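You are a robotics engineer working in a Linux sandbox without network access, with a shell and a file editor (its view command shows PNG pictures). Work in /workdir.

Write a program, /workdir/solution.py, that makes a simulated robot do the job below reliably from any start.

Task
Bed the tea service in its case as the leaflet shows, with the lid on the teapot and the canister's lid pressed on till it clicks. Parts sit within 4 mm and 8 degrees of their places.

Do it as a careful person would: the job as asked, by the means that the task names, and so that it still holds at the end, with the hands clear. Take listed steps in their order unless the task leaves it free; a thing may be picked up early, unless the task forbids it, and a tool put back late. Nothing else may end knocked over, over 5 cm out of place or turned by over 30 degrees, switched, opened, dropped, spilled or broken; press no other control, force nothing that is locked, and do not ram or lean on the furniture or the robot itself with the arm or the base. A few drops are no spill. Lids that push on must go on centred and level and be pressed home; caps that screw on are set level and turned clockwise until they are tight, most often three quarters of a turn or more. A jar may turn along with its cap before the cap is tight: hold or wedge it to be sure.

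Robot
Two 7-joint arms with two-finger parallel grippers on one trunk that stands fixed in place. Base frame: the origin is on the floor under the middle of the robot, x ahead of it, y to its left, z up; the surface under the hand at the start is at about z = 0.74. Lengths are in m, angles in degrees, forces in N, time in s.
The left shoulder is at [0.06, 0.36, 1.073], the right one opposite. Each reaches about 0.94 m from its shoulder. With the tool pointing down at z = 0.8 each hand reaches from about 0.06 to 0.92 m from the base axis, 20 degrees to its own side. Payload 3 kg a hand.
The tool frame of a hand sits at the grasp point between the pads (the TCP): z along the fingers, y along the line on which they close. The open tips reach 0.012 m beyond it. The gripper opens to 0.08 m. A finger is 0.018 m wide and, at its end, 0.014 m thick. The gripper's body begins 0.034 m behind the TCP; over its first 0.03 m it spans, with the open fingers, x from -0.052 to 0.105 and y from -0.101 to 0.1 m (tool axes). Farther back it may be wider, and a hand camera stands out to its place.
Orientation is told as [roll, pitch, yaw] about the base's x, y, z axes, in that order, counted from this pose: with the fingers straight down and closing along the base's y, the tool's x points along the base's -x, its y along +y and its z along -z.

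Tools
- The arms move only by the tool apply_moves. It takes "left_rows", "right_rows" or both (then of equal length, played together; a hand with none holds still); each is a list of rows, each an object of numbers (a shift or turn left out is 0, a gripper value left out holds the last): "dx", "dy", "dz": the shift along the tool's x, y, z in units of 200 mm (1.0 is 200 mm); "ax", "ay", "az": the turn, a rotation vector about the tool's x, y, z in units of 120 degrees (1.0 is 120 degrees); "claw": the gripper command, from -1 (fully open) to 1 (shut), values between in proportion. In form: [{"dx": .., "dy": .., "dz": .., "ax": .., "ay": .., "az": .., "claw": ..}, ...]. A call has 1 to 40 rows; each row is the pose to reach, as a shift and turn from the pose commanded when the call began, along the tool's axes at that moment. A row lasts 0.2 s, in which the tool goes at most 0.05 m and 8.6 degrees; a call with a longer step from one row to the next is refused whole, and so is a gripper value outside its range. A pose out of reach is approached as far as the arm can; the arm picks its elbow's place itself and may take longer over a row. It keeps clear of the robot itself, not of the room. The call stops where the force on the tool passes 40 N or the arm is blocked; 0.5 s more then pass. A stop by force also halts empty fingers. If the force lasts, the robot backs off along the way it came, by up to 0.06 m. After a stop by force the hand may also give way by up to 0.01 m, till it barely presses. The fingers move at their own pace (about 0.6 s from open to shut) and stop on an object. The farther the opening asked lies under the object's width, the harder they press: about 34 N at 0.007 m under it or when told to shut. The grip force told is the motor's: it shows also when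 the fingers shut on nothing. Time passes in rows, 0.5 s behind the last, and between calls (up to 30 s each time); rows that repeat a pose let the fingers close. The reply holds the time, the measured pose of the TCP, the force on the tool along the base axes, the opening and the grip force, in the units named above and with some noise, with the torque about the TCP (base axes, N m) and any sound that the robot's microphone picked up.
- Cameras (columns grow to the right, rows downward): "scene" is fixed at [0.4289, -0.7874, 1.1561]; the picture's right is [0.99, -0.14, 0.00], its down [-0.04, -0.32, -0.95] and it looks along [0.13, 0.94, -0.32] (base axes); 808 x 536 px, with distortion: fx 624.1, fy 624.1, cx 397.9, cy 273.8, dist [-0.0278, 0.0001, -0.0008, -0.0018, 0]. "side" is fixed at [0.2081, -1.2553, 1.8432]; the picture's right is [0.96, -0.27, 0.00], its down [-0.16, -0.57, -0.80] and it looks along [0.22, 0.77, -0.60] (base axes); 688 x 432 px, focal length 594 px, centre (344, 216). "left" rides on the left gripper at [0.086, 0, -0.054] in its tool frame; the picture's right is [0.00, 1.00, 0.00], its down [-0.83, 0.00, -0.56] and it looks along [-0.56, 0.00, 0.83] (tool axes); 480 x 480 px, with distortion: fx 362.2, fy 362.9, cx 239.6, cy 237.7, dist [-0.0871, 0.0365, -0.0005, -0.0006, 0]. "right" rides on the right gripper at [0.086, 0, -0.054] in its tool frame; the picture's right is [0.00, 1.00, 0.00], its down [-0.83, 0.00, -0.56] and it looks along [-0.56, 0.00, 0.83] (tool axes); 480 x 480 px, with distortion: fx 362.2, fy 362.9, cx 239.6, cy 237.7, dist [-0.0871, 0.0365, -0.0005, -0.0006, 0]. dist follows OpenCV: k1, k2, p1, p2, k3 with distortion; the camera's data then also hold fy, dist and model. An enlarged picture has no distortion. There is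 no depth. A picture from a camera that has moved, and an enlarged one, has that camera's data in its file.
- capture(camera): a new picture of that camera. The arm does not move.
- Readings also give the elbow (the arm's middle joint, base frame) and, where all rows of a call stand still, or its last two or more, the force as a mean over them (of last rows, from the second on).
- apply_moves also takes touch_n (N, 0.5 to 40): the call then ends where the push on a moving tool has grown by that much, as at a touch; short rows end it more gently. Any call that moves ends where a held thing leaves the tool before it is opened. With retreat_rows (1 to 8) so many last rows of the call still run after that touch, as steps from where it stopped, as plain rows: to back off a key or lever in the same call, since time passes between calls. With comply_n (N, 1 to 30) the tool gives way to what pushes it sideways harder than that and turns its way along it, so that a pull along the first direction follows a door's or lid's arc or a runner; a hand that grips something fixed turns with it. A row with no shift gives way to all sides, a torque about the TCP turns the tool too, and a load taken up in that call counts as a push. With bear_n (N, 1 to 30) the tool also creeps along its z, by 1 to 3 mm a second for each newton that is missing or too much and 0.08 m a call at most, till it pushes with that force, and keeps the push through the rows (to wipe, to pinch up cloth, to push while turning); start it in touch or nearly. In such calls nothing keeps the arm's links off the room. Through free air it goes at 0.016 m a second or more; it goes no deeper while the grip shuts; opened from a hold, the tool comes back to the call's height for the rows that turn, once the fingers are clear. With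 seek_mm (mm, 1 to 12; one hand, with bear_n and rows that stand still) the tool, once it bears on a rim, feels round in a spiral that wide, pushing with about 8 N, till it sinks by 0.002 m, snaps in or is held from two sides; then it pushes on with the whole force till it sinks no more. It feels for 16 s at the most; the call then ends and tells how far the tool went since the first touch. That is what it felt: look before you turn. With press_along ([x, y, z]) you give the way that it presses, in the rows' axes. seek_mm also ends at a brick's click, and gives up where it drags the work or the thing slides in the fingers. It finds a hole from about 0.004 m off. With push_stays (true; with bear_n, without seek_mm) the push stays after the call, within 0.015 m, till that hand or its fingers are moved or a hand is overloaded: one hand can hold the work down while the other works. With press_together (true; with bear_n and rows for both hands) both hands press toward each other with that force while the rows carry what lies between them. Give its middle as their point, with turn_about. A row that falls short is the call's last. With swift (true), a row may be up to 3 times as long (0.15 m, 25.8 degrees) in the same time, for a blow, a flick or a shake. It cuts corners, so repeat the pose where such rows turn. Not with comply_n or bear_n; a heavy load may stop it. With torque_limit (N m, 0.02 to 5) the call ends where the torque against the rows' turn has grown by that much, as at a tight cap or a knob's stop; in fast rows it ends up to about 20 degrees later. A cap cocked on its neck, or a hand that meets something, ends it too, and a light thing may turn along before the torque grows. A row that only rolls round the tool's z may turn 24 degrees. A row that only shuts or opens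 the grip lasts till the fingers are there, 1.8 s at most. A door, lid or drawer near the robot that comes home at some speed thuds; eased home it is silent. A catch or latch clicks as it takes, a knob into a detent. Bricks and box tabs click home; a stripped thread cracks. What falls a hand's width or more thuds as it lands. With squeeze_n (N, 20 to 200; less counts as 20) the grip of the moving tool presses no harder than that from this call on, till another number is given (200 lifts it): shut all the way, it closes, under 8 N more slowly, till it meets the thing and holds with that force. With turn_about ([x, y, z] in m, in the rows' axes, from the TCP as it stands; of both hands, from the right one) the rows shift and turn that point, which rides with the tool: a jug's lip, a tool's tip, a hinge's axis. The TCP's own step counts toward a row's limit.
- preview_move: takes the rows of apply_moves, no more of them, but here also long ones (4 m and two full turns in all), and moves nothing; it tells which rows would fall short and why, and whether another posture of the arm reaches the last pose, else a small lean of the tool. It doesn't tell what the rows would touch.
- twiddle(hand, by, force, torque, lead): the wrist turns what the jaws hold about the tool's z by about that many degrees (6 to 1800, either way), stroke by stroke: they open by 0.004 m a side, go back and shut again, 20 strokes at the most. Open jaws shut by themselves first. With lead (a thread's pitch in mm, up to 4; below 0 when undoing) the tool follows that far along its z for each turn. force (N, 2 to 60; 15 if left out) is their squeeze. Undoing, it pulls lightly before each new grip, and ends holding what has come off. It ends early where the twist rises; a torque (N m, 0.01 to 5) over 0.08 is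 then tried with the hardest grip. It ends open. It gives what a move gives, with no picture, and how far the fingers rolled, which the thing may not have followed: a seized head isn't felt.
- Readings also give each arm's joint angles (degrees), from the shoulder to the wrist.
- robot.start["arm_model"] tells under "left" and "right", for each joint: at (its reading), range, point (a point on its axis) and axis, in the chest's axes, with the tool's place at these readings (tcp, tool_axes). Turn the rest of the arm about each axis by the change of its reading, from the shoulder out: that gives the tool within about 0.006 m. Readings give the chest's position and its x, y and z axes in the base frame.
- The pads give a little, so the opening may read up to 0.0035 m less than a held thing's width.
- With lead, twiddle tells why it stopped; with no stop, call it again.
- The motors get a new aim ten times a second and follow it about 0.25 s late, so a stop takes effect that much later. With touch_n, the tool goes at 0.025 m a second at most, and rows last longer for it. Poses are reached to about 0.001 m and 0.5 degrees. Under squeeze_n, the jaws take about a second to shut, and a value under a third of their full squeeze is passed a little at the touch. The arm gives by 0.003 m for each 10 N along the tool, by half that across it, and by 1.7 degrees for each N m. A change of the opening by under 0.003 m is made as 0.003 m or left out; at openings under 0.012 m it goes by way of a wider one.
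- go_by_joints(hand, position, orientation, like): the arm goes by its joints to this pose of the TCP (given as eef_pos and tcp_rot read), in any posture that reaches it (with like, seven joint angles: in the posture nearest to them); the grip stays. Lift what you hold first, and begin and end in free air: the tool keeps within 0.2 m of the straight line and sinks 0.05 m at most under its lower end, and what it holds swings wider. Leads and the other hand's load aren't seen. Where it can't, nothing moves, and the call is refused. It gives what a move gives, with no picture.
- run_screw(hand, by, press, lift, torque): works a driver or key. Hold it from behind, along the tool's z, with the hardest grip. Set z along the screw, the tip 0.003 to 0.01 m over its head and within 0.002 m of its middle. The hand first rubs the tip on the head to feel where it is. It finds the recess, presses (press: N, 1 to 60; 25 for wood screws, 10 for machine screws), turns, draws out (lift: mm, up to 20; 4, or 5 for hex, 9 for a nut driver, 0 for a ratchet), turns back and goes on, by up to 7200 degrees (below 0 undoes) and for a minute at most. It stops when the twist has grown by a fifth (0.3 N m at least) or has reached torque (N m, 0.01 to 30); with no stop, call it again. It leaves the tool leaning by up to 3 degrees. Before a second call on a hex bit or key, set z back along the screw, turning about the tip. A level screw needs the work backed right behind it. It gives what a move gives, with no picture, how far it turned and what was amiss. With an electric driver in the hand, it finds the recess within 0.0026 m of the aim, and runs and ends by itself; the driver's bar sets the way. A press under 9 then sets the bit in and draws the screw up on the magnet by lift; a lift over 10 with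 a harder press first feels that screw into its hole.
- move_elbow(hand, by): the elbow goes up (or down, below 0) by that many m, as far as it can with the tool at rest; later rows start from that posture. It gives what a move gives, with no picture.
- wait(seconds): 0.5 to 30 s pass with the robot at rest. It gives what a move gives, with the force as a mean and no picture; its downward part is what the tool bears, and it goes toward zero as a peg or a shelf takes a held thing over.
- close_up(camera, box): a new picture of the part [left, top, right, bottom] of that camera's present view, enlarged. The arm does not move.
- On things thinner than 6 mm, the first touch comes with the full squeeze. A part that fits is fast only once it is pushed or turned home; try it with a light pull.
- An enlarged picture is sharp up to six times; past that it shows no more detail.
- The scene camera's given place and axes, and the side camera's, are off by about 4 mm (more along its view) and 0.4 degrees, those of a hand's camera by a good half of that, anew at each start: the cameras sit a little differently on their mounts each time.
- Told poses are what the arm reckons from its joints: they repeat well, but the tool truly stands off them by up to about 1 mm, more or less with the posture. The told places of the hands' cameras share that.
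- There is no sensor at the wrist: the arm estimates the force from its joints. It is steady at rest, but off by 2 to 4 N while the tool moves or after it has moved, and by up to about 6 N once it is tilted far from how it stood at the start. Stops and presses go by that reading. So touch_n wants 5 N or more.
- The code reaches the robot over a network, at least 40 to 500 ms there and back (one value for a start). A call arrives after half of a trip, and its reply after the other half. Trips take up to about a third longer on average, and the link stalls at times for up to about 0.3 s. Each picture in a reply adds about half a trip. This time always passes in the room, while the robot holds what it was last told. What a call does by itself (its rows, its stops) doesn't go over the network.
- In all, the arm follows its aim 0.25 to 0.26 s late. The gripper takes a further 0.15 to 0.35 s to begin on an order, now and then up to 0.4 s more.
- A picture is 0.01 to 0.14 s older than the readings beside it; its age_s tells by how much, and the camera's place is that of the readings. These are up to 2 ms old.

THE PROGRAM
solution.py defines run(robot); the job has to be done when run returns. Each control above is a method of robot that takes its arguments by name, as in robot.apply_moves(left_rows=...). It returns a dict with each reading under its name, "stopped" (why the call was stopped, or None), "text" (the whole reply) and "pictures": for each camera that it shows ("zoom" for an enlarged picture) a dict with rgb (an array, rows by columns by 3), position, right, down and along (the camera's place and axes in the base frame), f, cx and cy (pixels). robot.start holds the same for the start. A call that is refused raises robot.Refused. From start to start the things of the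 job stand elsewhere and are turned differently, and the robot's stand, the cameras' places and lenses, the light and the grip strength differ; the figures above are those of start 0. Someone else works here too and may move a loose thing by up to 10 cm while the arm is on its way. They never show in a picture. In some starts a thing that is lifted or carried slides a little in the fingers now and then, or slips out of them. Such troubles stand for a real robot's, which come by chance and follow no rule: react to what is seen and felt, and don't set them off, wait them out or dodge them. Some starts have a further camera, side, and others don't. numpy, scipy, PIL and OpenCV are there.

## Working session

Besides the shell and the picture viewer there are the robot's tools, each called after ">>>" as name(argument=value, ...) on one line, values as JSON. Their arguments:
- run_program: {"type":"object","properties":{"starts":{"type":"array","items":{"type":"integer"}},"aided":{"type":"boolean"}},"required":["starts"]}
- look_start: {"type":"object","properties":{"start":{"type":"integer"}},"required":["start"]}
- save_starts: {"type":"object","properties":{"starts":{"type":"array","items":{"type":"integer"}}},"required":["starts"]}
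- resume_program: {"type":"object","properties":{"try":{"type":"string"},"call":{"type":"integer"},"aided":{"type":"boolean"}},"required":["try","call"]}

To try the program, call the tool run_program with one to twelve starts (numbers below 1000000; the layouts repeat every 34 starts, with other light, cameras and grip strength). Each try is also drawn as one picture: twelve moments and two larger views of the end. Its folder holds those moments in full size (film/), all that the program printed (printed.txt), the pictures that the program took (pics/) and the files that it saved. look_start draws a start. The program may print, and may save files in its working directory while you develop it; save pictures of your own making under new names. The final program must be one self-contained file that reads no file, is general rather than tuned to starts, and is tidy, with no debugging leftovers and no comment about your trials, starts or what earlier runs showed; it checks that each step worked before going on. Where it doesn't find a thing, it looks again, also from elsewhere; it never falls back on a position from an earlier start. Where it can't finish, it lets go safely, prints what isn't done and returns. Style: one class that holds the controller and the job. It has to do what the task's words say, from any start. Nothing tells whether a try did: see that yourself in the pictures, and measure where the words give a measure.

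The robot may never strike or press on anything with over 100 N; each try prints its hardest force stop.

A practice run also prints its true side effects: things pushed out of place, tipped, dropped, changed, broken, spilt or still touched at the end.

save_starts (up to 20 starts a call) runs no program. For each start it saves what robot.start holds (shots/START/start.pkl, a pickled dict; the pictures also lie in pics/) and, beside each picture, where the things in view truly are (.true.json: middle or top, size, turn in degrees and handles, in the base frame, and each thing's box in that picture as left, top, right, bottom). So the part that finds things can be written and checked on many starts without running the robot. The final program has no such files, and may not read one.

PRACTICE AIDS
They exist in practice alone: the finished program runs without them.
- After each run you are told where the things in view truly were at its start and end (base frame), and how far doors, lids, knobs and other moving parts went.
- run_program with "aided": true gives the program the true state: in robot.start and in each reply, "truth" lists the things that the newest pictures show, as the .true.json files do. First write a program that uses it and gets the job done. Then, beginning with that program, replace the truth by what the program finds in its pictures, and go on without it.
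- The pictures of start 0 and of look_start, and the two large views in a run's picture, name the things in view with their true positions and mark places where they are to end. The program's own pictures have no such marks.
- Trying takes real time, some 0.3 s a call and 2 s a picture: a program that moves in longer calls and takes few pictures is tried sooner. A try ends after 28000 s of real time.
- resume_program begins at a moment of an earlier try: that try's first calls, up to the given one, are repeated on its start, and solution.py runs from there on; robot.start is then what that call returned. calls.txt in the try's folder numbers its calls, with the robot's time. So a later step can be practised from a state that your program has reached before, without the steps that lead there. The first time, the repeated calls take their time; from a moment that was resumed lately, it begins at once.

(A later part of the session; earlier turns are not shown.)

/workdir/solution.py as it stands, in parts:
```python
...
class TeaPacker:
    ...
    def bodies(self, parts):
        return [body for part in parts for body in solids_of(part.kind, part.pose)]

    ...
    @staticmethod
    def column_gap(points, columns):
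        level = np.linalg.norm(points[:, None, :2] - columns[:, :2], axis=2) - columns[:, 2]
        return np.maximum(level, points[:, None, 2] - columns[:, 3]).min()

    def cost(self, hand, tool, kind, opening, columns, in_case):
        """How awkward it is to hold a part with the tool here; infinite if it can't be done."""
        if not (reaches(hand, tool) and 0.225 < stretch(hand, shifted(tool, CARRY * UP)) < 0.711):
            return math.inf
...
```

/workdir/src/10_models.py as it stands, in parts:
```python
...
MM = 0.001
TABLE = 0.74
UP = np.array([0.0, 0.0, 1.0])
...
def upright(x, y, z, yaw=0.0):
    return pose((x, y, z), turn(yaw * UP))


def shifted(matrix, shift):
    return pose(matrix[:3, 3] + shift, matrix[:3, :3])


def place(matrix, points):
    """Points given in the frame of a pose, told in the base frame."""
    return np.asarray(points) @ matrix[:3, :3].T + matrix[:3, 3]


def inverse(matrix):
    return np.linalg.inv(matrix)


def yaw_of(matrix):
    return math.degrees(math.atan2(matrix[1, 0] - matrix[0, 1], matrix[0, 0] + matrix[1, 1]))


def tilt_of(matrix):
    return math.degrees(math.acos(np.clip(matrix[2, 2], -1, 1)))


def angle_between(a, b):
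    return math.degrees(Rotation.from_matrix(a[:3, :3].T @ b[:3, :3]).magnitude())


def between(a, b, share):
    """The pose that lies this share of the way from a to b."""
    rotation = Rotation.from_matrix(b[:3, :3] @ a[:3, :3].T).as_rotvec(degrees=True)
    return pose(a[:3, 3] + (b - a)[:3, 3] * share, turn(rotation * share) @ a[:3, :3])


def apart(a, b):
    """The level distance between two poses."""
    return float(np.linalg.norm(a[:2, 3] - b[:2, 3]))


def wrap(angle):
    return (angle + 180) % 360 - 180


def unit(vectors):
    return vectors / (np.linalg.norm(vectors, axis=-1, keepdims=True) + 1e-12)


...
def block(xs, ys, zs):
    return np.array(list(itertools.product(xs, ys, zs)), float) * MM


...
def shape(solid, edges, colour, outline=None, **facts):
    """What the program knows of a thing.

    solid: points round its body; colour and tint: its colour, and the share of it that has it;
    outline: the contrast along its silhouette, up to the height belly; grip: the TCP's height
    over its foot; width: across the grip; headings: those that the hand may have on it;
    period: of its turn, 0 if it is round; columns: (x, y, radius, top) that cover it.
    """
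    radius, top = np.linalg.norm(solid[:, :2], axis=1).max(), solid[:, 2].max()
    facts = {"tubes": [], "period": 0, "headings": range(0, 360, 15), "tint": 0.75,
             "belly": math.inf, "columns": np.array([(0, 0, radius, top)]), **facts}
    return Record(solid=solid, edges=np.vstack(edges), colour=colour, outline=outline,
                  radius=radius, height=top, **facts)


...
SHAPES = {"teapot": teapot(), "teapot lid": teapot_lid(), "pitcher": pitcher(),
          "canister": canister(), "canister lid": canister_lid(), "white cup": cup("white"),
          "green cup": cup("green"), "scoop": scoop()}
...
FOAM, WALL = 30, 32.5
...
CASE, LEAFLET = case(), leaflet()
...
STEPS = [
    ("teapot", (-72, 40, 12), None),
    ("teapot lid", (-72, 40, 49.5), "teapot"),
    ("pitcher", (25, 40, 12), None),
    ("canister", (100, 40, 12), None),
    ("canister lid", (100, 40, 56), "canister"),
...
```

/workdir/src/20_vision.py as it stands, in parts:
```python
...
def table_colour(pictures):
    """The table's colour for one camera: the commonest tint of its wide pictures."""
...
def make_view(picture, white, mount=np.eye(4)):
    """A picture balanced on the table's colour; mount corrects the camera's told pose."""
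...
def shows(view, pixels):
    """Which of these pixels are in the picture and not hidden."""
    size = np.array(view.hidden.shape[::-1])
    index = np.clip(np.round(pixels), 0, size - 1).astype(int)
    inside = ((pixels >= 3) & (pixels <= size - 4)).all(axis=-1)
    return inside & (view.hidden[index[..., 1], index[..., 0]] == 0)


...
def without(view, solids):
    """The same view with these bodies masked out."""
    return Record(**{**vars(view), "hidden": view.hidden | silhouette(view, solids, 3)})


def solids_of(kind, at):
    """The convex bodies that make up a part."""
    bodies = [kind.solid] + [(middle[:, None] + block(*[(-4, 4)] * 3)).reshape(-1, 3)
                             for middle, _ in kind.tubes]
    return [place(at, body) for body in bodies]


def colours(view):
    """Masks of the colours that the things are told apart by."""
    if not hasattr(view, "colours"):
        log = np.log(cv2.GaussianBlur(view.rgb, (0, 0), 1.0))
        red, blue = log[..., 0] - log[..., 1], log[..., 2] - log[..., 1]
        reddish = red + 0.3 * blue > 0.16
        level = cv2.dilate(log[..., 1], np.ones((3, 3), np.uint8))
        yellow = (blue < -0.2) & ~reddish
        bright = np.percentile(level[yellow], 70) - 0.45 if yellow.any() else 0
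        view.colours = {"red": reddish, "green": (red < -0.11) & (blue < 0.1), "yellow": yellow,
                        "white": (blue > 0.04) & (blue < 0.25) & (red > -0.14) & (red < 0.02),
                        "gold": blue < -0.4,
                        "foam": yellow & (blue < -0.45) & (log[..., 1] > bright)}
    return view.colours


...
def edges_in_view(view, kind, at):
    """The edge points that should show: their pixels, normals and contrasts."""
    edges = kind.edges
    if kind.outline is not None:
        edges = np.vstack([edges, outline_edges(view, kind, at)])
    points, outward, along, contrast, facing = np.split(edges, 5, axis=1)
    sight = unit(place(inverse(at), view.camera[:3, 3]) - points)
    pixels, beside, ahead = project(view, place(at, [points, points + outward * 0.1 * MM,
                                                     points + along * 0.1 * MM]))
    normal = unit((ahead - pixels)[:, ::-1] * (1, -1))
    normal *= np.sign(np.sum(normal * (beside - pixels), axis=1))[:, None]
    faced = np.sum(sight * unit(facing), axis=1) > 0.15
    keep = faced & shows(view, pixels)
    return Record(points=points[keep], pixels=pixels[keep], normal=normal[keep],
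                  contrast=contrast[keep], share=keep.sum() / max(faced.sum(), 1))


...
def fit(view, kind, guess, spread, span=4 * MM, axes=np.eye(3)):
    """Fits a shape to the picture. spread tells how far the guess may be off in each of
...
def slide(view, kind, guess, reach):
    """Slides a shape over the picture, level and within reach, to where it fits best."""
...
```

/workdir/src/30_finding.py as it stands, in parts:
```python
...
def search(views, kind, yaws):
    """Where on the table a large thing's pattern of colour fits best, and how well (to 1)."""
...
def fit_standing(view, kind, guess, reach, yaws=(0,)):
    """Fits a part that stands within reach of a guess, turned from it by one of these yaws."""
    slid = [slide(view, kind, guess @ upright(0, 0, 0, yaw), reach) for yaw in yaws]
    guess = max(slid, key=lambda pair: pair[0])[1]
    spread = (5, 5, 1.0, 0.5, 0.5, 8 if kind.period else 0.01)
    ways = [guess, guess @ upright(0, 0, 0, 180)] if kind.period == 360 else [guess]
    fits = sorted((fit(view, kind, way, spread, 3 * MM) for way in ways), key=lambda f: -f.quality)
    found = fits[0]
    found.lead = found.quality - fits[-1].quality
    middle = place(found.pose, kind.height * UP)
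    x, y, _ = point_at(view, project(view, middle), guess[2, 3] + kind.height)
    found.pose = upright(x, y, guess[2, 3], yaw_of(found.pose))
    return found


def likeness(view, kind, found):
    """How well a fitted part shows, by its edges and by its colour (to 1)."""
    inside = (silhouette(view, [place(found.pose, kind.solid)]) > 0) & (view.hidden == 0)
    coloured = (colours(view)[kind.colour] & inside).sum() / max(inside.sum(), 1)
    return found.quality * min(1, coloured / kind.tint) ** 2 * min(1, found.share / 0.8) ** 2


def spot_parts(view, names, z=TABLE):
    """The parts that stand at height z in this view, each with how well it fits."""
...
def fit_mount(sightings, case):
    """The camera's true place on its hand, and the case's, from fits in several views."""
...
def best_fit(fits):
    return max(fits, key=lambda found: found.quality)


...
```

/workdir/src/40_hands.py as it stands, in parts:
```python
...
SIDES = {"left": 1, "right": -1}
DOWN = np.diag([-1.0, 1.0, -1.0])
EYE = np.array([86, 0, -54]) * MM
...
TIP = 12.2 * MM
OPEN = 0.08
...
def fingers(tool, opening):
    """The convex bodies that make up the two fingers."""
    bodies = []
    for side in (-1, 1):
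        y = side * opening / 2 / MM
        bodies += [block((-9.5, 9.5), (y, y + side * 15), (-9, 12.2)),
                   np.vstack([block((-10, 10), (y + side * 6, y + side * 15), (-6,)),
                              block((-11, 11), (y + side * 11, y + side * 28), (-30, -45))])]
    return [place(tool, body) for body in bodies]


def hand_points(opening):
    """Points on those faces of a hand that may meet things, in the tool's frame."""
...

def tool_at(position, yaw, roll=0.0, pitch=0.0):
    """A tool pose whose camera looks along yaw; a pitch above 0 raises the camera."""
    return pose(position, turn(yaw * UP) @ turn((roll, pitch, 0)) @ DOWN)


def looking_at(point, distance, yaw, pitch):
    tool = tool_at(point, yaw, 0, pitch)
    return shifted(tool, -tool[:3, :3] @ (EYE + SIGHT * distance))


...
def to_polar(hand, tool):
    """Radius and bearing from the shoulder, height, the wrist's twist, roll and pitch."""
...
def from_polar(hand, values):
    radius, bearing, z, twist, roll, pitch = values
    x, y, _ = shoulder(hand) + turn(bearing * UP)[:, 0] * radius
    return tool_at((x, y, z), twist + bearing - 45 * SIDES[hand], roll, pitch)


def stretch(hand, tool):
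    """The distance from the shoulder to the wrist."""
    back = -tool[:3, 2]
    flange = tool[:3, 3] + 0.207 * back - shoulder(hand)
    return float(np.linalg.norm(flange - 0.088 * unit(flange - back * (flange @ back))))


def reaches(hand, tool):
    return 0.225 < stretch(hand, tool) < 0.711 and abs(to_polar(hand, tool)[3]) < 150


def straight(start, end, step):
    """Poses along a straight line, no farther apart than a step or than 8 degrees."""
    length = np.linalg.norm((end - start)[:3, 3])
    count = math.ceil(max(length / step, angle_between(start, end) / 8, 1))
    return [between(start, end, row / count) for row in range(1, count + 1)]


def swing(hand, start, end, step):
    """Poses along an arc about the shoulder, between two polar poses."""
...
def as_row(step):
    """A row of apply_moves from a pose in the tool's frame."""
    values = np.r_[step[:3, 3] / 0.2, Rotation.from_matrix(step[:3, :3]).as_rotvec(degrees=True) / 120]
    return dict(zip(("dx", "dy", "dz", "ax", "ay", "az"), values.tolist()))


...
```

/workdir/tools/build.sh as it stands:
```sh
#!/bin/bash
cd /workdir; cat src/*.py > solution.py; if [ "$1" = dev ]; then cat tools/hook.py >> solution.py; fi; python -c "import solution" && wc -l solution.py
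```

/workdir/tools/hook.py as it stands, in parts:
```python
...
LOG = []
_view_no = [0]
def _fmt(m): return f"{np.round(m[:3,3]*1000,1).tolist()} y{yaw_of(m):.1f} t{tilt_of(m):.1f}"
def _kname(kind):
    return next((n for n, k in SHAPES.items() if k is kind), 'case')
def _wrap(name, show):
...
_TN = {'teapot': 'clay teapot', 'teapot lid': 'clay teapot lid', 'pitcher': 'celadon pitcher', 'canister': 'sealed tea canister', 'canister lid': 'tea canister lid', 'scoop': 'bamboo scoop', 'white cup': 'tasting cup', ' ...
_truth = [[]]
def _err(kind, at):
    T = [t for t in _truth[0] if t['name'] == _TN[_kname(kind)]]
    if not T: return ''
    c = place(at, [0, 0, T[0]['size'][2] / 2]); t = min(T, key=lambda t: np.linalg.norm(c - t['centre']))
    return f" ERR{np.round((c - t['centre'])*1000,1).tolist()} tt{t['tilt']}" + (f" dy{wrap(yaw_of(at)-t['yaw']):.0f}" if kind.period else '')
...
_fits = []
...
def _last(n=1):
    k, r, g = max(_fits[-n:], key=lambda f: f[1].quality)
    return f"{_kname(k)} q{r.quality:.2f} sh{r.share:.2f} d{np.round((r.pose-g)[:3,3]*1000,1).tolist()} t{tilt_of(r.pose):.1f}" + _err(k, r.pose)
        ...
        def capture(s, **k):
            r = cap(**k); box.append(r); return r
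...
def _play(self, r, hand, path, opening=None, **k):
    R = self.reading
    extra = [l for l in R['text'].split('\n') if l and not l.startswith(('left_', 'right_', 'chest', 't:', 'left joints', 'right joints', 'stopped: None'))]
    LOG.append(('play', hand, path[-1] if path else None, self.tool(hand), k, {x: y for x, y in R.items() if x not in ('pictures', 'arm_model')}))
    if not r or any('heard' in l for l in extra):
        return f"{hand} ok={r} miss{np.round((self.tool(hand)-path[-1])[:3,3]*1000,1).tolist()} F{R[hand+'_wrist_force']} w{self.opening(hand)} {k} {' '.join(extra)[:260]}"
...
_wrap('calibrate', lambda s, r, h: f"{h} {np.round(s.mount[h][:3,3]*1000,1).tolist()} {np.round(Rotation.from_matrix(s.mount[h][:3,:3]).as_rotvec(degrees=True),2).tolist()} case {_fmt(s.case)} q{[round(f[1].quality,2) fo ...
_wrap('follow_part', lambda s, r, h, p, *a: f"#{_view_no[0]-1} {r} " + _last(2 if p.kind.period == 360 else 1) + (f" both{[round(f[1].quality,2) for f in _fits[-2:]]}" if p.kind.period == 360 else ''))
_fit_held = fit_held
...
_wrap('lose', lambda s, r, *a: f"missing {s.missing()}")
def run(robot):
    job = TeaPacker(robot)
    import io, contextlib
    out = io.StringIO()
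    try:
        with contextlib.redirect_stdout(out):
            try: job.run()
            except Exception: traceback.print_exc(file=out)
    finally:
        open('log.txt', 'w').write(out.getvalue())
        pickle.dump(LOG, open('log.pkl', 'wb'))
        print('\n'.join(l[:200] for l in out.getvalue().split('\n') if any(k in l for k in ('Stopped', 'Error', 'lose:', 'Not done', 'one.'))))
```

View /workdir/view/m.png

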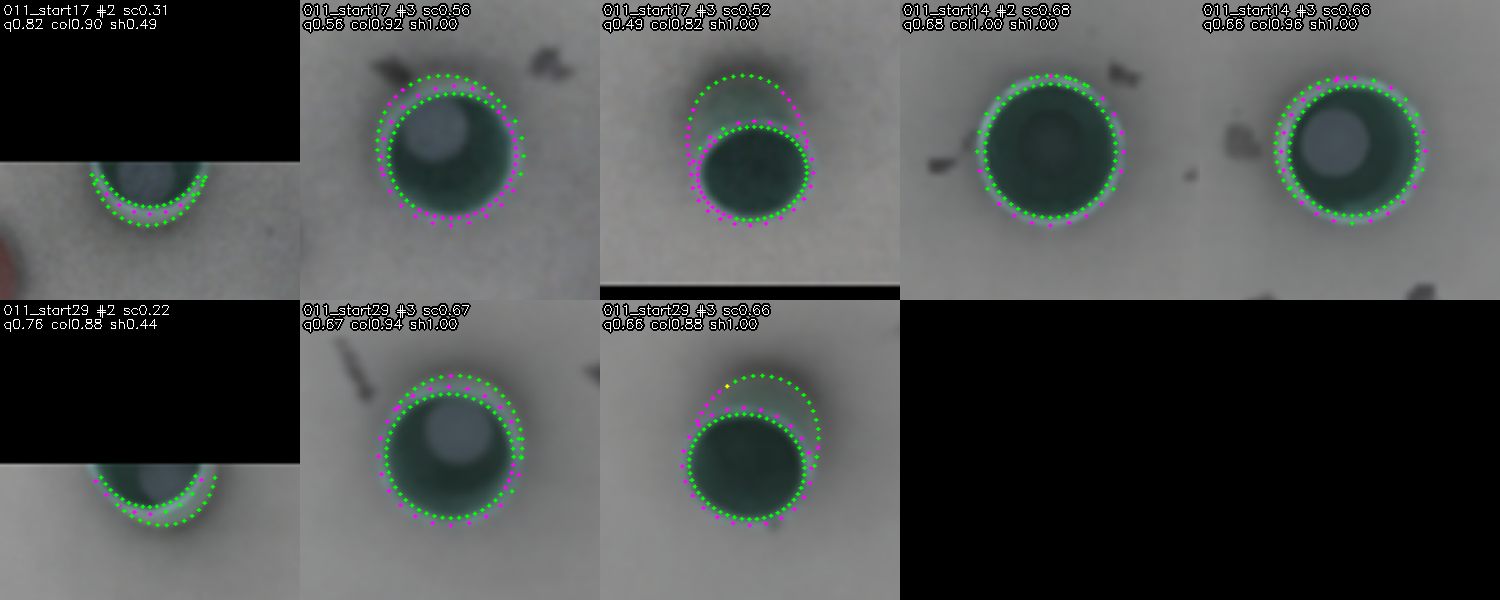

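```bash
cd /workdir; cp -r src /tmp/src_011; cat > src/50_job.py <<'E'


# ---------------------------------------------------------------- the job

CARRY = 85 * MM
TOUCH = 7.0
LOOKOUTS = [("left", 0.5, 0.33), ("left", 0.8, 0.3), ("right", 0.8, -0.15), ("right", 0.5, -0.2),
            ("right", 0.45, 0.0), ("right", 0.75, -0.4), ("left", 0.75, 0.1), ("left", 0.7, 0.55),
            ("left", 0.4, 0.5), ("right", 0.4, -0.4)]


class TeaPacker:
    """Drives the two arms and beds the tea service with them.

    A LookupError means that something is not as it was thought to be; the step is then
    taken up again from what can be seen. A RuntimeError ends the job.
    """

    def __init__(self, robot):
        self.robot = robot
        self.reading = robot.start
        self.aim = {hand: self.tool(hand) for hand in SIDES}
        self.mount = {hand: np.eye(4) for hand in SIDES}
        self.wide = {hand: [robot.start["pictures"][hand]] for hand in SIDES}
        self.white = {}
        self.active = self.case = self.leaflet = self.held = self.last_seen = None
        self.case_known = self.clicked = False
        self.loose = []
        self.bedded = {}
        self.unconfirmed = set()

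    # ------------------------------------------------------------ moving

    def tool(self, hand):
        axes = Rotation.from_euler("xyz", self.reading[hand + "_tcp_rot"], degrees=True)
        return pose(self.reading[hand + "_eef_pos"], axes.as_matrix() @ DOWN)

    def opening(self, hand):
        return self.reading[hand + "_gripper_width"]

    def play(self, hand, path, opening=None, **limits):
        """Moves along these poses; False where the arm was stopped or fell short."""
        claw = {} if opening is None else {"claw": 1 - 2 * min(opening / OPEN, 1)}
        halted = False
        while path and not halted:
            start = self.aim[hand]
            count = 40 if all(angle_between(start, p) < 165 for p in path[:40]) else 20
            piece, path = path[:count], path[count:]
            rows = [{**as_row(inverse(start) @ p), **claw} for p in piece]
            self.reading = self.robot.apply_moves(**{hand + "_rows": rows}, **limits)
            self.clicked |= "snap" in self.reading["text"]
            halted = bool(self.reading["stopped"]) or "out of reach" in self.reading["text"]
            tool = self.tool(hand)
            miss = np.linalg.norm((tool - piece[-1])[:3, 3])
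            if halted or "bear_n" in limits or (miss > 10 * MM and not limits):
                self.aim[hand] = tool
            else:
                self.aim[hand] = between(piece[-1], tool, 0.35 if miss < 2.5 * MM else 0)
            self.check_grip()
        return not halted

    def check_grip(self):
        part = self.held
        if part and ("left the tool" in self.reading["text"]
                     or self.opening(part.hand) < 0.6 * part.kind.width):
            self.held = None
            self.lose(part, self.tool(part.hand), "slipped out of the fingers")

    def move(self, hand, goal, step=0.04, **limits):
        return self.play(hand, straight(self.aim[hand], goal, step), **limits)

    def set_fingers(self, hand, opening):
        return self.play(hand, [self.aim[hand]], opening)

    def open_fingers(self, hand, opening):
        """Opens the fingers, easing off a little each time that something stops them."""
        for _ in range(5):
            if self.set_fingers(hand, opening) and self.opening(hand) > opening - 3 * MM:
                return
            self.move(hand, shifted(self.aim[hand], 1.5 * MM * UP))
        raise RuntimeError(f"the {hand} fingers do not open")

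    def lift(self, hand, height=CARRY):
        """Raises the hand till it and its load are this far over the table."""
        points = hand_points(self.opening(hand))
        if self.held and self.held.hand == hand:
            points = np.vstack([points, *solids_of(self.held.kind, self.held.pose)])
        rise = TABLE + height - place(self.aim[hand], points)[:, 2].min()
        if rise > 2 * MM:
            self.move(hand, shifted(self.aim[hand], rise * UP), 0.025)

    def travel(self, hand, goal, opening=None):
        """Takes the other hand out of the way, and this one to a pose in free air."""
        for other in set(SIDES) - {hand}:
            self.park(other)
        self.active = hand
        for height in (CARRY, 2 * CARRY):
            self.lift(hand, height)
            self.swing_to(hand, goal, opening)
            if apart(self.aim[hand], goal) < 6 * MM and angle_between(self.aim[hand], goal) < 4:
                return
        raise LookupError(f"the {hand} hand did not get there")

    def swing_to(self, hand, goal, opening=None):
        """Swings the hand about its shoulder, drawing it in on the way if that is needed."""
        start, end = to_polar(hand, self.aim[hand]), to_polar(hand, goal)
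        routes = []
        for limit in (1.0, 0.7, 0.55):
            near = [np.r_[min(values[0], limit), values[1:]] for values in (start, end)]
            stops = [start, *near, end]
            path = [p for a, b in zip(stops, stops[1:]) for p in swing(hand, a, b, 0.04)]
            margin = min((min(self.leaflet_gap(place(p, hand_points(OPEN))) - 15 * MM,
                              0.714 - stretch(hand, p), 0) for p in path[1:-1]), default=0)
            routes.append((margin, path))
        self.play(hand, max(routes, key=lambda route: route[0])[1] + [goal], opening)

    def park(self, hand):
        rest = from_polar(hand, (0.42, 42 * SIDES[hand], 1.03, 0, 0, 0))
        if apart(self.aim[hand], rest) > 0.02:
            self.lift(hand, 0.12)
            self.swing_to(hand, rest)

    # ------------------------------------------------------------ looking

    def look(self, hand, wide=False):
        picture = self.robot.capture(camera=hand)["pictures"][hand]
        if wide:
            self.wide[hand].append(picture)
            self.white[hand] = table_colour(self.wide[hand])
        view = make_view(picture, self.white[hand], self.mount[hand])
        return without(view, fingers(self.tool(hand), self.opening(hand)))

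    def viewpoints(self, hand, point, distance, pitches):
        """The tool's poses from which this hand can look down at a point, with their yaws."""
        for yaw, pitch in itertools.product(range(0, 360, 15), pitches):
            tool = looking_at(point, distance, yaw, pitch)
            points = place(tool, hand_points(OPEN))
            if reaches(hand, tool) and self.leaflet_gap(points) > 0.03 and points[:, 0].max() < 0.95:
                yield yaw, tool

    def views_of(self, point, distance, yaws):
        """Looks down at a point along each of these yaws in turn, as nearly as a hand can."""
        options = [(hand, yaw, tool) for hand in SIDES
                   for yaw, tool in self.viewpoints(hand, point, distance, (10, -5, 25))]
        for wish in yaws if options else ():
            hand, _, tool = min(options, key=lambda option: abs(wrap(option[1] - wish))
                                + 40 * (option[0] != self.active))
            self.travel(hand, tool, OPEN)
            yield self.look(hand)

    def bedded_parts(self, but=None):
        return [Record(kind=SHAPES[STEPS[step][0]], pose=self.case @ at)
                for step, at in self.bedded.items() if step != but]

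    def missing(self):
        """The names of the parts that are neither bedded nor known to lie somewhere."""
        names = [name for step, (name, _, _) in enumerate(STEPS) if step not in self.bedded]
        for part in self.loose:
            names.remove(part.name)
        return names

    def forget(self, part):
        self.loose = [other for other in self.loose if other is not part]

    def lose(self, part, last_seen, why):
        self.forget(part)
        self.last_seen = np.r_[last_seen[:2, 3], TABLE]
        raise LookupError(f"the {part.name} {why}")

    def survey(self):
        """Looks over the table from above until everything is found."""
        views = []
        for hand, x, y in LOOKOUTS:
            self.travel(hand, looking_at((x, y, TABLE), 0.46, 0, 25 if x < 0.6 else 15), OPEN)
            views.append(self.look(hand, wide=True))
            if len(views) >= 4 and self.take_stock(views):
                break
        if self.case is None:
            raise RuntimeError("the case was not found")
        if not self.case_known:
            self.case_known = any([self.calibrate(hand) for hand in reversed(SIDES)])

    def take_stock(self, views):
        """Finds the case, the leaflet and the parts in these views; False if any is missing."""
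        if not self.case_known:
            score, case = search(views, CASE, range(0, 360, 3))
            if score < 0.45:
                return False
            self.case = case
        bare = [without(view, [place(self.case, CASE.solid)] + bodies(self.bedded_parts()))
                for view in views]
        score, leaflet = search(bare, LEAFLET, range(-135, -44, 3))
        if score > 0.25:
            self.leaflet = leaflet
        self.loose = []
        self.note_parts(views)
        return not self.missing()

    def look_again(self):
        """Looks from several sides round the place where a part was lost."""
        point, self.last_seen = self.last_seen, None
        bearing = to_polar(self.active, pose(point))[1]
        for view in self.views_of(point, 0.36, bearing + np.array([0, -70, 70])):
            self.note_parts([view])
            if not self.missing():
                return

    def note_parts(self, views):
        """Adds the missing parts that these views show to the loose ones."""
        masked = bodies(self.bedded_parts()) + [place(self.case, CASE.solid)]
        if self.leaflet is not None:
            masked.append(place(self.leaflet, LEAFLET.solid))
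        names = set(self.missing())
        spotted = [part for view in views for part in spot_parts(without(view, masked), names)]
        for part in sorted(spotted, key=lambda part: -part.score):
            free = all(apart(part.pose, other.pose) > 32 * MM for other in self.loose)
            if part.score > 0.42 and free and part.name in self.missing():
                self.loose.append(part)

    def calibrate(self, hand):
        """Measures the case from three sides, and so how the camera sits on the hand."""
        options = [tool for x in (-0.06, 0, 0.06) for distance in (0.23, 0.3) for _, tool in
                   self.viewpoints(hand, place(self.case, (x, 0, FOAM * MM)), distance, [0])]
        options.sort(key=lambda tool: to_polar(hand, tool)[3])
        sightings = []
        for share in (0.15, 0.5, 0.85) if options else ():
            self.travel(hand, options[int(share * len(options))], OPEN)
            view = without(self.look(hand), bodies(self.loose + self.bedded_parts()))
            found = fit(view, CASE, slide(view, CASE, self.case, 10 * MM)[1], (6, 6, 4, 0.5, 0.5, 3))
            if found.quality > 0.6:
                sightings.append((view, found))
        if not sightings:
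            return False
        mount, case, miss = fit_mount(sightings, self.case)
        if miss < 2:
            self.mount[hand], self.case = mount, case
        return miss < 2

    def follow_case(self, view):
        """Measures the case again, if enough of it shows."""
        view = without(view, bodies(self.bedded_parts() + self.loose))
        found = fit(view, CASE, self.case, (2, 2, 1, 0.1, 0.1, 0.5), 3 * MM)
        if found.quality < 0.6:
            guess = slide(view, CASE, self.case, 12 * MM)[1]
            found = best_fit([found, fit(view, CASE, guess, (4, 4, 1, 0.1, 0.1, 3))])
        if found.quality > 0.6:
            self.case = upright(*found.pose[:2, 3], TABLE, yaw_of(found.pose))
        elif found.share > 0.1:
            self.case_known = False
            raise LookupError("the case is not where it was")

    def read_heading(self, part):
        """Tells the teapot's spout from its handle, looking at it from the side."""
        sides = sorted((wrap(yaw_of(part.pose) + side) for side in (90, -90)), key=abs)
        for view in self.views_of(place(part.pose, 20 * MM * UP), 0.25, [*sides, sides[0] / 2]):
            found = fit_standing(view, part.kind, part.pose, 20 * MM, range(0, 180, 10))
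            if likeness(view, part.kind, found) > 0.35 and found.lead > 0.25:
                part.pose = found.pose
                return
        self.lose(part, part.pose, "is not where it was")

    def follow_part(self, hand, part, reach):
        """Measures a loose part again."""
        view = self.look(hand)
        found = fit_standing(view, part.kind, part.pose, reach)
        if likeness(view, part.kind, found) < 0.35:
            self.lose(part, part.pose, "is not where it was")
        part.pose = found.pose

    def follow_held(self):
        """Measures how the held part sits in the fingers, and gives the view past it."""
        part = self.held
        view, tool = self.look(part.hand), self.tool(part.hand)
        found = fit_held(view, part.kind, tool, part.pose)
        if found.quality > 0.5:
            part.pose = inverse(tool) @ found.pose
        else:
            self.set_fingers(part.hand, 0)
        return without(view, solids_of(part.kind, tool @ part.pose))

    def follow_bedded(self, view, step):
        """Measures a bedded part again; False unless it is seen to sit as it should."""
        kind, seat = SHAPES[STEPS[step][0]], self.seat(step)
        guess = upright(*seat[:3, 3], yaw_of(self.case @ self.bedded[step]))
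        shown = Record(**{**vars(kind), "sunk": TABLE + FOAM * MM - seat[2, 3]})
        found = fit(view, shown, guess, (1.5, 1.5, 1.5, 2, 2, 4 if kind.period else 0.01), 3 * MM)
        off = place(found.pose, kind.height / 2 * UP) - place(seat, kind.height / 2 * UP)
        askew = kind.period and abs(wrap(yaw_of(inverse(seat) @ found.pose), kind.period))
        sits = (found.quality > 0.5 and found.share > 0.4 and np.linalg.norm(off) < 3.5 * MM
                and max(tilt_of(found.pose), askew) < 6)
        if sits:
            self.bedded[step] = inverse(self.case) @ found.pose
        return sits

    # ------------------------------------------------------------ planning

    def leaflet_gap(self, points):
        if self.leaflet is None:
            return 1.0
        x, y, z = place(inverse(self.leaflet), points).T
        return np.max([np.abs(x) - 0.21, z - 0.265, 0.5 * z - 0.866 * y], axis=0).min()

    def case_gap(self, points):
        x, y, z = place(inverse(self.case), points).T
        return np.max([np.abs(x) - 0.145, np.abs(y) - 0.09, z - WALL * MM], axis=0).min()

    def columns(self, but=None):
        """Upright cylinders (x, y, radius, top) that cover the parts."""
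        rows = [np.array([(0.0, 0.0, 0.0, 0.0)])]
        for part in self.loose + self.bedded_parts():
            if part is not but:
                x, y, radius, top = part.kind.columns.T
                middles = place(part.pose, np.c_[x, y, top])
                rows.append(np.c_[middles[:, :2], radius, middles[:, 2]])
        return np.vstack(rows)

    def cost(self, hand, tool, kind, opening, columns, in_case):
        """How awkward it is to hold a part with the tool here; infinite if it can't be done."""
        if not (reaches(hand, tool) and 0.225 < stretch(hand, shifted(tool, CARRY * UP)) < 0.711):
            return math.inf
        points = place(tool, hand_points(opening))
        gap = min(column_gap(points, columns), self.leaflet_gap(points) - 8 * MM,
                  1.0 if in_case else self.case_gap(points))
        if gap < 1.5 * MM or points[:, 2].min() < TABLE + 0.5 * MM:
            return math.inf
        eye, middle = place(tool, [EYE, (0, 0, kind.grip * 0.7)])
        in_sight = column_gap(np.linspace(eye, middle, 8)[:-2], columns)
        return (8 * MM / gap + 2 * (in_sight < 0) + 30 * max(points[:, 0].max() - 0.97, 0)
                + (to_polar(hand, tool)[3] / 150) ** 2 + 40 * max(stretch(hand, tool) - 0.69, 0))

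    def seat(self, step):
        """Where the foot of a step's part belongs."""
        _, spot, host = STEPS[step]
        x, y, z = np.array(spot) * MM
        if host:
            x, y = self.bedded[step - 1][:2, 3]
        return self.case @ upright(x, y, z)

    def best_turn(self, hand, kind, grip, spot, yaws, columns, in_case):
        """The cost and the yaw at which a part held in this grip is best set down at a spot."""
        opening = kind.width + (7 if in_case else 18) * MM
        return min((self.cost(hand, spot @ upright(0, 0, 0, yaw) @ grip, kind, opening, columns,
                              in_case), yaw) for yaw in yaws)

    def seat_turn(self, hand, kind, grip, step):
        columns = self.columns()
        seat = self.seat(step)
        columns = columns[np.linalg.norm(columns[:, :2] - seat[:2, 3], axis=1) > 10 * MM]
        return self.best_turn(hand, kind, grip, seat, range(0, 360, kind.period or 15), columns, True)

    def pick_options(self, part, upright_only=False):
        columns, kind = self.columns(but=part), part.kind
        options = [Record(hand=hand, grip=grip, lean=lean, cost=lean / 8 + self.cost(
            hand, part.pose @ grip, kind, kind.width + 18 * MM, columns, False))
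            for grip, lean in grips_of(kind) if not (upright_only and lean) for hand in SIDES]
        return sorted((o for o in options if o.cost < math.inf), key=lambda o: o.cost)

    def direct_plan(self, part, step):
        """The best upright grip that takes a part straight to its seat, or None."""
        plans, choices = [], self.pick_options(part, True)
        for hand in SIDES:
            options = [o for o in choices if o.hand == hand]
            for option in options if part.kind.period else options[:1]:
                cost, _ = self.seat_turn(hand, part.kind, option.grip, step)
                plans.append(Record(hand=hand, grip=option.grip, cost=option.cost + cost, spot=None))
        return min((p for p in plans if p.cost < math.inf), key=lambda p: p.cost, default=None)

    def free_spot(self, hand, part, grip, step):
        """A place on the table that this grip reaches and from which the part goes to its seat."""
        columns, kind = self.columns(but=part), part.kind
        spots = []
        for x, y in itertools.product(np.arange(0.3, 0.76, 0.03), np.arange(-0.42, 0.52, 0.03)):
            foot = np.array([(x, y, TABLE)])
            room = min(column_gap(foot, columns), self.case_gap(foot), self.leaflet_gap(foot))
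            if room > 45 * MM + np.abs(kind.columns[:, :2]).max():
                spot = upright(x, y, TABLE)
                spots.append((apart(spot, part.pose) + apart(spot, self.seat(step))
                              - 4 * min(room, 0.11), spot))
        for _, spot in sorted(spots, key=lambda pair: pair[0]):
            turns = sorted((self.best_turn(hand, kind, grip, spot, [yaw], columns, False)
                            for yaw in range(0, 360, 30)))
            for cost, yaw in turns[:4 if kind.period else 1]:
                moved = Record(kind=kind, pose=spot @ upright(0, 0, 0, yaw))
                if cost < 3 and self.direct_plan(moved, step):
                    return moved.pose
        return None

    def plan(self, part, step):
        """Which hand takes the part how, and where it is set down first if it has to be."""
        plan = self.direct_plan(part, step)
        if plan:
            return plan
        for option in self.pick_options(part)[:6]:
            spot = self.free_spot(option.hand, part, option.grip, step)
            if spot is not None:
                return Record(hand=option.hand, grip=option.grip, cost=option.cost + 10, spot=spot)
        return None

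    # ------------------------------------------------------------ handling

    def pick(self, part, hand, grip):
        """Grips a part and lifts it."""
        kind, planned = part.kind, part.pose
        self.travel(hand, shifted(planned @ grip, CARRY * UP), kind.width + 18 * MM)
        self.follow_part(hand, part, 20 * MM)
        if apart(part.pose, planned) > 12 * MM or angle_between(part.pose, planned) > 12:
            raise LookupError(f"the {part.name} has shifted")
        self.move(hand, shifted(part.pose @ grip, (CARRY - 10 * MM) * UP))
        for _ in range(3):
            goal = part.pose @ grip
            if not self.move(hand, goal, 4.5 * MM, touch_n=TOUCH):
                self.lose(part, part.pose, "is in the fingers' way")
            self.follow_part(hand, part, 5 * MM)
            if apart(part.pose @ grip, goal) < 2 * MM:
                break
        if not self.set_fingers(hand, 0) or abs(self.opening(hand) - kind.width) > 5 * MM:
            self.open_fingers(hand, kind.width + 18 * MM)
            self.lose(part, part.pose, "is not between the fingers")
        self.forget(part)
        inside = inverse(self.tool(hand)) @ part.pose
        off_middle = place(inside, (kind.grip - 7 * MM) * UP)[1]
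        self.held = Record(name=part.name, kind=kind, hand=hand, home=part.pose,
                           pose=shifted(inside, (0, -off_middle, 0)))
        self.lift(hand)
        self.follow_held()

    def tool_for(self, at, height=0.0):
        """The tool's pose that holds the part this high over a pose."""
        return shifted(at, height * UP) @ inverse(self.held.pose)

    def let_go(self, room):
        """Opens the fingers by so much more than the part's width, and draws them off it."""
        part, self.held = self.held, None
        self.open_fingers(part.hand, part.kind.width + room)
        self.lift(part.hand, CARRY + 10 * MM)

    def set_down(self, spot):
        """Stands the held part on the table."""
        part, hand = self.held, self.held.hand
        self.travel(hand, self.tool_for(spot, CARRY))
        self.follow_held()
        if self.move(hand, self.tool_for(spot, 8 * MM), 4.5 * MM, touch_n=TOUCH):
            self.move(hand, self.tool_for(spot, -MM), 2 * MM, touch_n=TOUCH)
        self.loose.append(Record(name=part.name, kind=part.kind, pose=spot))
        self.let_go(18 * MM)

    def insert(self, step):
        """Lowers the held part into its seat, and lets go once it is all the way down."""
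        part, hand, host = self.held, self.held.hand, STEPS[step][2]
        _, yaw = self.seat_turn(hand, part.kind, inverse(part.pose), step)
        floor = self.seat(step)[2, 3]
        mouth = self.seat(step - 1)[2, 3] + SHAPES[host].height if host else TABLE + FOAM * MM
        near = mouth - floor + 8 * MM

        def above(height, x=0, y=0):
            return self.tool_for(self.seat(step) @ upright(x * MM, y * MM, 0, yaw), height)

        def measure():
            view = self.follow_held()
            self.follow_case(view)
            if host:
                self.follow_bedded(view, step - 1)

        self.travel(hand, above(TABLE + CARRY - floor))
        measure()
        for aside in ((0, 0), (0, 0), (0, 0), (1.3, 0), (-1.3, 0), (0, 1.3), (0, -1.3)):
            before = above(near)
            self.move(hand, before, 4.5 * MM, touch_n=TOUCH)
            measure()
            if np.linalg.norm((above(near) - before)[:3, 3]) > 2 * MM:
                continue
            tips = place(above(0), hand_points(part.kind.width))[:, 2].min()
            lowest = max(-1.5 * MM, TABLE + (FOAM + 1.3) * MM - tips)
            self.move(hand, above(near - 4 * MM, *aside))
            self.move(hand, above(lowest, *aside), 2 * MM, touch_n=TOUCH)
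            if self.tool(hand)[2, 3] - above(max(lowest, 0))[2, 3] < (4.5 if host else 3.5) * MM:
                self.bedded[step] = inverse(self.case) @ self.tool(hand) @ part.pose
                self.let_go(7 * MM)
                return
            self.lift(hand, floor + near - TABLE)
        raise LookupError(f"the {part.name} does not go in")

    def press_lid(self, hand, step):
        """Presses the middle of the canister's lid with the shut fingers till it is home."""
        top = place(self.seat(step), (SHAPES["canister lid"].height + TIP) * UP)
        tool = tool_at(top, yaw_of(self.aim[hand][:3, :3] @ DOWN))
        self.set_fingers(hand, 0)
        for _ in range(2):
            self.move(hand, shifted(tool, 8 * MM * UP), 0.02)
            self.move(hand, shifted(tool, -2 * MM * UP), 2 * MM, touch_n=TOUCH)
            self.play(hand, [self.aim[hand]] * 12, bear_n=28)
            if not self.clicked:
                self.move(hand, shifted(tool, -25 * MM * UP), 1.2 * MM, touch_n=35)
            self.move(hand, shifted(tool, 8 * MM * UP), 0.02)
            if self.clicked:
                break
        self.lift(hand, CARRY + 10 * MM)
        self.open_fingers(hand, 50 * MM)

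    def confirm(self, step, view):
        """Checks that a part sits in its seat; one that is found elsewhere is loose again."""
        point = self.seat(step)[:3, 3]
        for view in itertools.chain([view], self.views_of(point, 0.25, (0, -80, 80))):
            self.follow_case(view)
            if self.follow_bedded(view, step):
                self.unconfirmed.discard(step)
                return
        believed, self.last_seen = self.bedded.pop(step), point
        self.look_again()
        if STEPS[step][0] in self.missing():
            self.bedded[step] = believed
            self.unconfirmed.add(step)

    # ------------------------------------------------------------ the whole job

    def advance(self, step):
        """Takes a step's part once: to its seat, or to where a hand can take it there."""
        name = STEPS[step][0]
        parts = [part for part in self.loose if part.name == name]
        if name == "teapot":
            self.read_heading(parts[0])
        plans = [pair for pair in ((self.plan(part, step), part) for part in parts) if pair[0]]
        if not plans:
            self.lose(parts[0], parts[0].pose, "can't be taken where it was seen")
        plan, part = min(plans, key=lambda pair: pair[0].cost)
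        self.pick(part, plan.hand, plan.grip)
        if plan.spot is not None:
            self.set_down(plan.spot)
            return
        self.clicked &= name != "canister lid"
        self.insert(step)
        if name == "canister lid":
            self.press_lid(plan.hand, step)
        self.confirm(step, self.look(plan.hand))

    def work_on(self, step):
        """Does whatever comes next toward a step, from the state that things are in."""
        if self.held:
            self.set_down(self.held.home)
        elif self.case_known and self.last_seen is not None:
            self.look_again()
        elif self.case_known and any(part.name == STEPS[step][0] for part in self.loose):
            self.advance(step)
        else:
            self.survey()

    def finish(self):
        """Sets down what is held, draws the hands back and tells what is not done."""
        try:
            if self.held:
                self.set_down(self.held.home)
            for hand in SIDES:
                self.park(hand)
        except (LookupError, RuntimeError, self.robot.Refused) as trouble:
            print("Stopped:", trouble)
        for step, (name, _, _) in enumerate(STEPS):
            if step not in self.bedded:
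                print(f"Not done: the {name} is not in its place.")
            elif step in self.unconfirmed:
                print(f"Not confirmed: the {name} went in but was not seen to sit right.")
            elif name == "canister lid" and not self.clicked:
                print("Not done: the canister's lid did not click.")

    def run(self):
        try:
            for step, (_, _, host) in enumerate(STEPS):
                for _ in range(14):
                    if step in self.bedded or (host and step - 1 not in self.bedded):
                        break
                    try:
                        self.work_on(step)
                    except LookupError as trouble:
                        print("Trying again:", trouble)
        except (RuntimeError, self.robot.Refused) as trouble:
            print("Stopped:", trouble)
        self.finish()


def run(robot):
    TeaPacker(robot).run()
E
python - <<'E'
def edit(p,*pairs):
    s=open(p).read()
    for a,b in pairs:
        assert s.count(a)==1,(p,s.count(a),a); s=s.replace(a,b)
    open(p,'w').write(s)
edit('src/10_models.py',('''def wrap(angle):
    return (angle + 180) % 360 - 180''','''def wrap(angle, period=360):
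    return (angle + period / 2) % period - period / 2'''),
('"belly": math.inf, "columns"','"belly": math.inf, "sunk": -1, "columns"'),
('''    period: of its turn, 0 if it is round; columns: (x, y, radius, top) that cover it.
''','''    period: of its turn, 0 if it is round; columns: (x, y, radius, top) that cover it;
    sunk: the height up to which it is hidden.
'''))
edit('src/20_vision.py',('''    faced = np.sum(sight * unit(facing), axis=1) > 0.15
''','''    faced = (np.sum(sight * unit(facing), axis=1) > 0.15) & (points[:, 2] > kind.sunk)
'''),('''def colours(view):''','''def bodies(parts):
    return [body for part in parts for body in solids_of(part.kind, part.pose)]


def colours(view):'''),('''    bodies = [kind.solid] + [(middle[:, None] + block(*[(-4, 4)] * 3)).reshape(-1, 3)
                             for middle, _ in kind.tubes]
    return [place(at, body) for body in bodies]''','''    limbs = [(middle[:, None] + block(*[(-4, 4)] * 3)).reshape(-1, 3) for middle, _ in kind.tubes]
    return [place(at, body) for body in [kind.solid] + limbs]'''))
edit('src/30_finding.py',('''    """Fits a part that stands within reach of a guess, turned from it by one of these yaws."""''',
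'''    """Fits a part that stands within reach of a guess, turned from it by one of these yaws.
    With several, it is tried both ways round, and lead tells by how much its limbs fit better."""'''),
('''    ways = [guess, guess @ upright(0, 0, 0, 180)] if kind.period == 360 else [guess]
    fits = sorted((fit(view, kind, way, spread, 3 * MM) for way in ways), key=lambda f: -f.quality)
    found = fits[0]
    found.lead = found.quality - fits[-1].quality
''','''    ways = (0, 180) if kind.tubes and len(yaws) > 1 else (0,)
    fits = sorted((fit(view, kind, guess @ upright(0, 0, 0, way), spread, 3 * MM) for way in ways),
                  key=lambda found: -found.limbs)
    found = fits[0]
    found.lead = found.limbs - fits[-1].limbs
'''))
edit('src/40_hands.py',('''def tool_at(''','''def column_gap(points, columns):
    """The least distance from points to upright cylinders (x, y, radius, top)."""
    level = np.linalg.norm(points[:, None, :2] - columns[:, :2], axis=2) - columns[:, 2]
    return np.maximum(level, points[:, None, 2] - columns[:, 3]).min()


def tool_at('''),('''    bodies = []
    for side in (-1, 1):
        y = side * opening / 2 / MM
        bodies += [''','''    pieces = []
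    for side in (-1, 1):
        y = side * opening / 2 / MM
        pieces += ['''),('for body in bodies]','for body in pieces]'))
s=open('tools/hook.py').read()
a=s.index("_wrap('follow_part'"); b=s.index("def run(robot):")
s=s[:a]+'''_wrap('follow_part', lambda s, r, h, p, *a: f"#{_view_no[0]-1} True " + _last(1))
_wrap('read_heading', lambda s, r, p: f"#{_view_no[0]-1} limbs {[round(f[1].limbs,2) for f in _fits[-2:]]}" + _err(p.kind, p.pose))
_fit_held = fit_held
_held = [None]
def fit_held(view, kind, tool, inside):
    n = len(LOG); r = _fit_held(view, kind, tool, inside); del LOG[n:]
    LOG.append(('fit', getattr(view, 'no', -1), _kname(kind), tool @ inside, r.pose, r.quality, 'held'))
    _held[0] = (r, tool, inside); return r
def _true_in(kind, tool):
    T = [t for t in _truth[0] if t['name'] == _TN[_kname(kind)]]
    if not T: return ''
    t = min(T, key=lambda t: np.linalg.norm(tool[:3, 3] - t['centre']))
    return f" TRUEIN{np.round(place(inverse(tool), t['centre'])*1000).tolist()}"
_wrap('follow_held', lambda s, r: f"#{_view_no[0]-1} {_held[0][0].quality > .5} {s.held.name} q{_held[0][0].quality:.2f} t{tilt_of(_held[0][0].pose):.1f} chg{np.round((inverse(_held[0][1]) @ _held[0][0].pose - _held[0][2])[:3,3]*1000,1).tolist()}{_err(s.held.kind, s.tool(s.held.hand) @ s.held.pose)}{_true_in(s.held.kind, s.tool(s.held.hand))} w{s.opening(s.held.hand)}")
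_wrap('follow_case', lambda s, r, *a: f"#{_view_no[0]-1} {_fits[-1][1].quality > .6} " + _last())
_wrap('follow_bedded', lambda s, r, v, step: f"#{_view_no[0]-1} {r} " + _last())
_wrap('plan', lambda s, r, p, step: f"== step {step} {p.name} at {_fmt(p.pose)} -> " + (f"{r.hand} cost {r.cost:.1f} polar {np.round(to_polar(r.hand, p.pose @ r.grip),2).tolist()} spot {r.spot is not None and _fmt(r.spot)}" if r else 'None'))
_wrap('look_again', lambda s, r: f"#{_view_no[0]-1} missing {s.missing()} last {s.loose and hasattr(s.loose[-1], 'score') and (s.loose[-1].name, round(s.loose[-1].score, 2), _fmt(s.loose[-1].pose), _err(s.loose[-1].kind, s.loose[-1].pose))}")
_work = TeaPacker.work_on
def _work_on(self, step):
    try: _work(self, step)
    except (KeyError, IndexError): traceback.print_exc(file=__import__('sys').stdout); raise
    except LookupError: print(f"{self.reading['t']:.0f} #{_view_no[0]-1} SETBACK {_fits and _last()} | {self.reading['stopped']}"); raise
TeaPacker.work_on = _work_on
'''+s[b:]
s=s.replace("if k is kind), 'case')","if k.edges is kind.edges), 'case')")
s=s.replace("('Stopped', 'Error', 'lose:', 'Not done', 'one.')","('Stopped', 'Error', 'Trying', 'Not ')")
s=s.replace("if not r or any('heard' in l for l in extra):","if not r or 'bear_n' in k or any('heard' in l for l in extra):")
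open('tools/hook.py','w').write(s)
E
tools/build.sh dev; cd tools; python t_plan.py 2 3; grep -n "apply_moves" ../runs/011_start21/calls.txt | sed -n 1,2p | cut -c1-200
```

```text
1400 solution.py
2 l0 r1 l12(pitcher r0.81 tw-96 0/10) l1 l0 l1 l1 l1 l14(white cup r0.84 tw-123 0/20) l14(scoop r0.84 tw-2 11/-16) 1s
1:1 3.6 s apply_moves
2:2 5.4 s apply_moves
```

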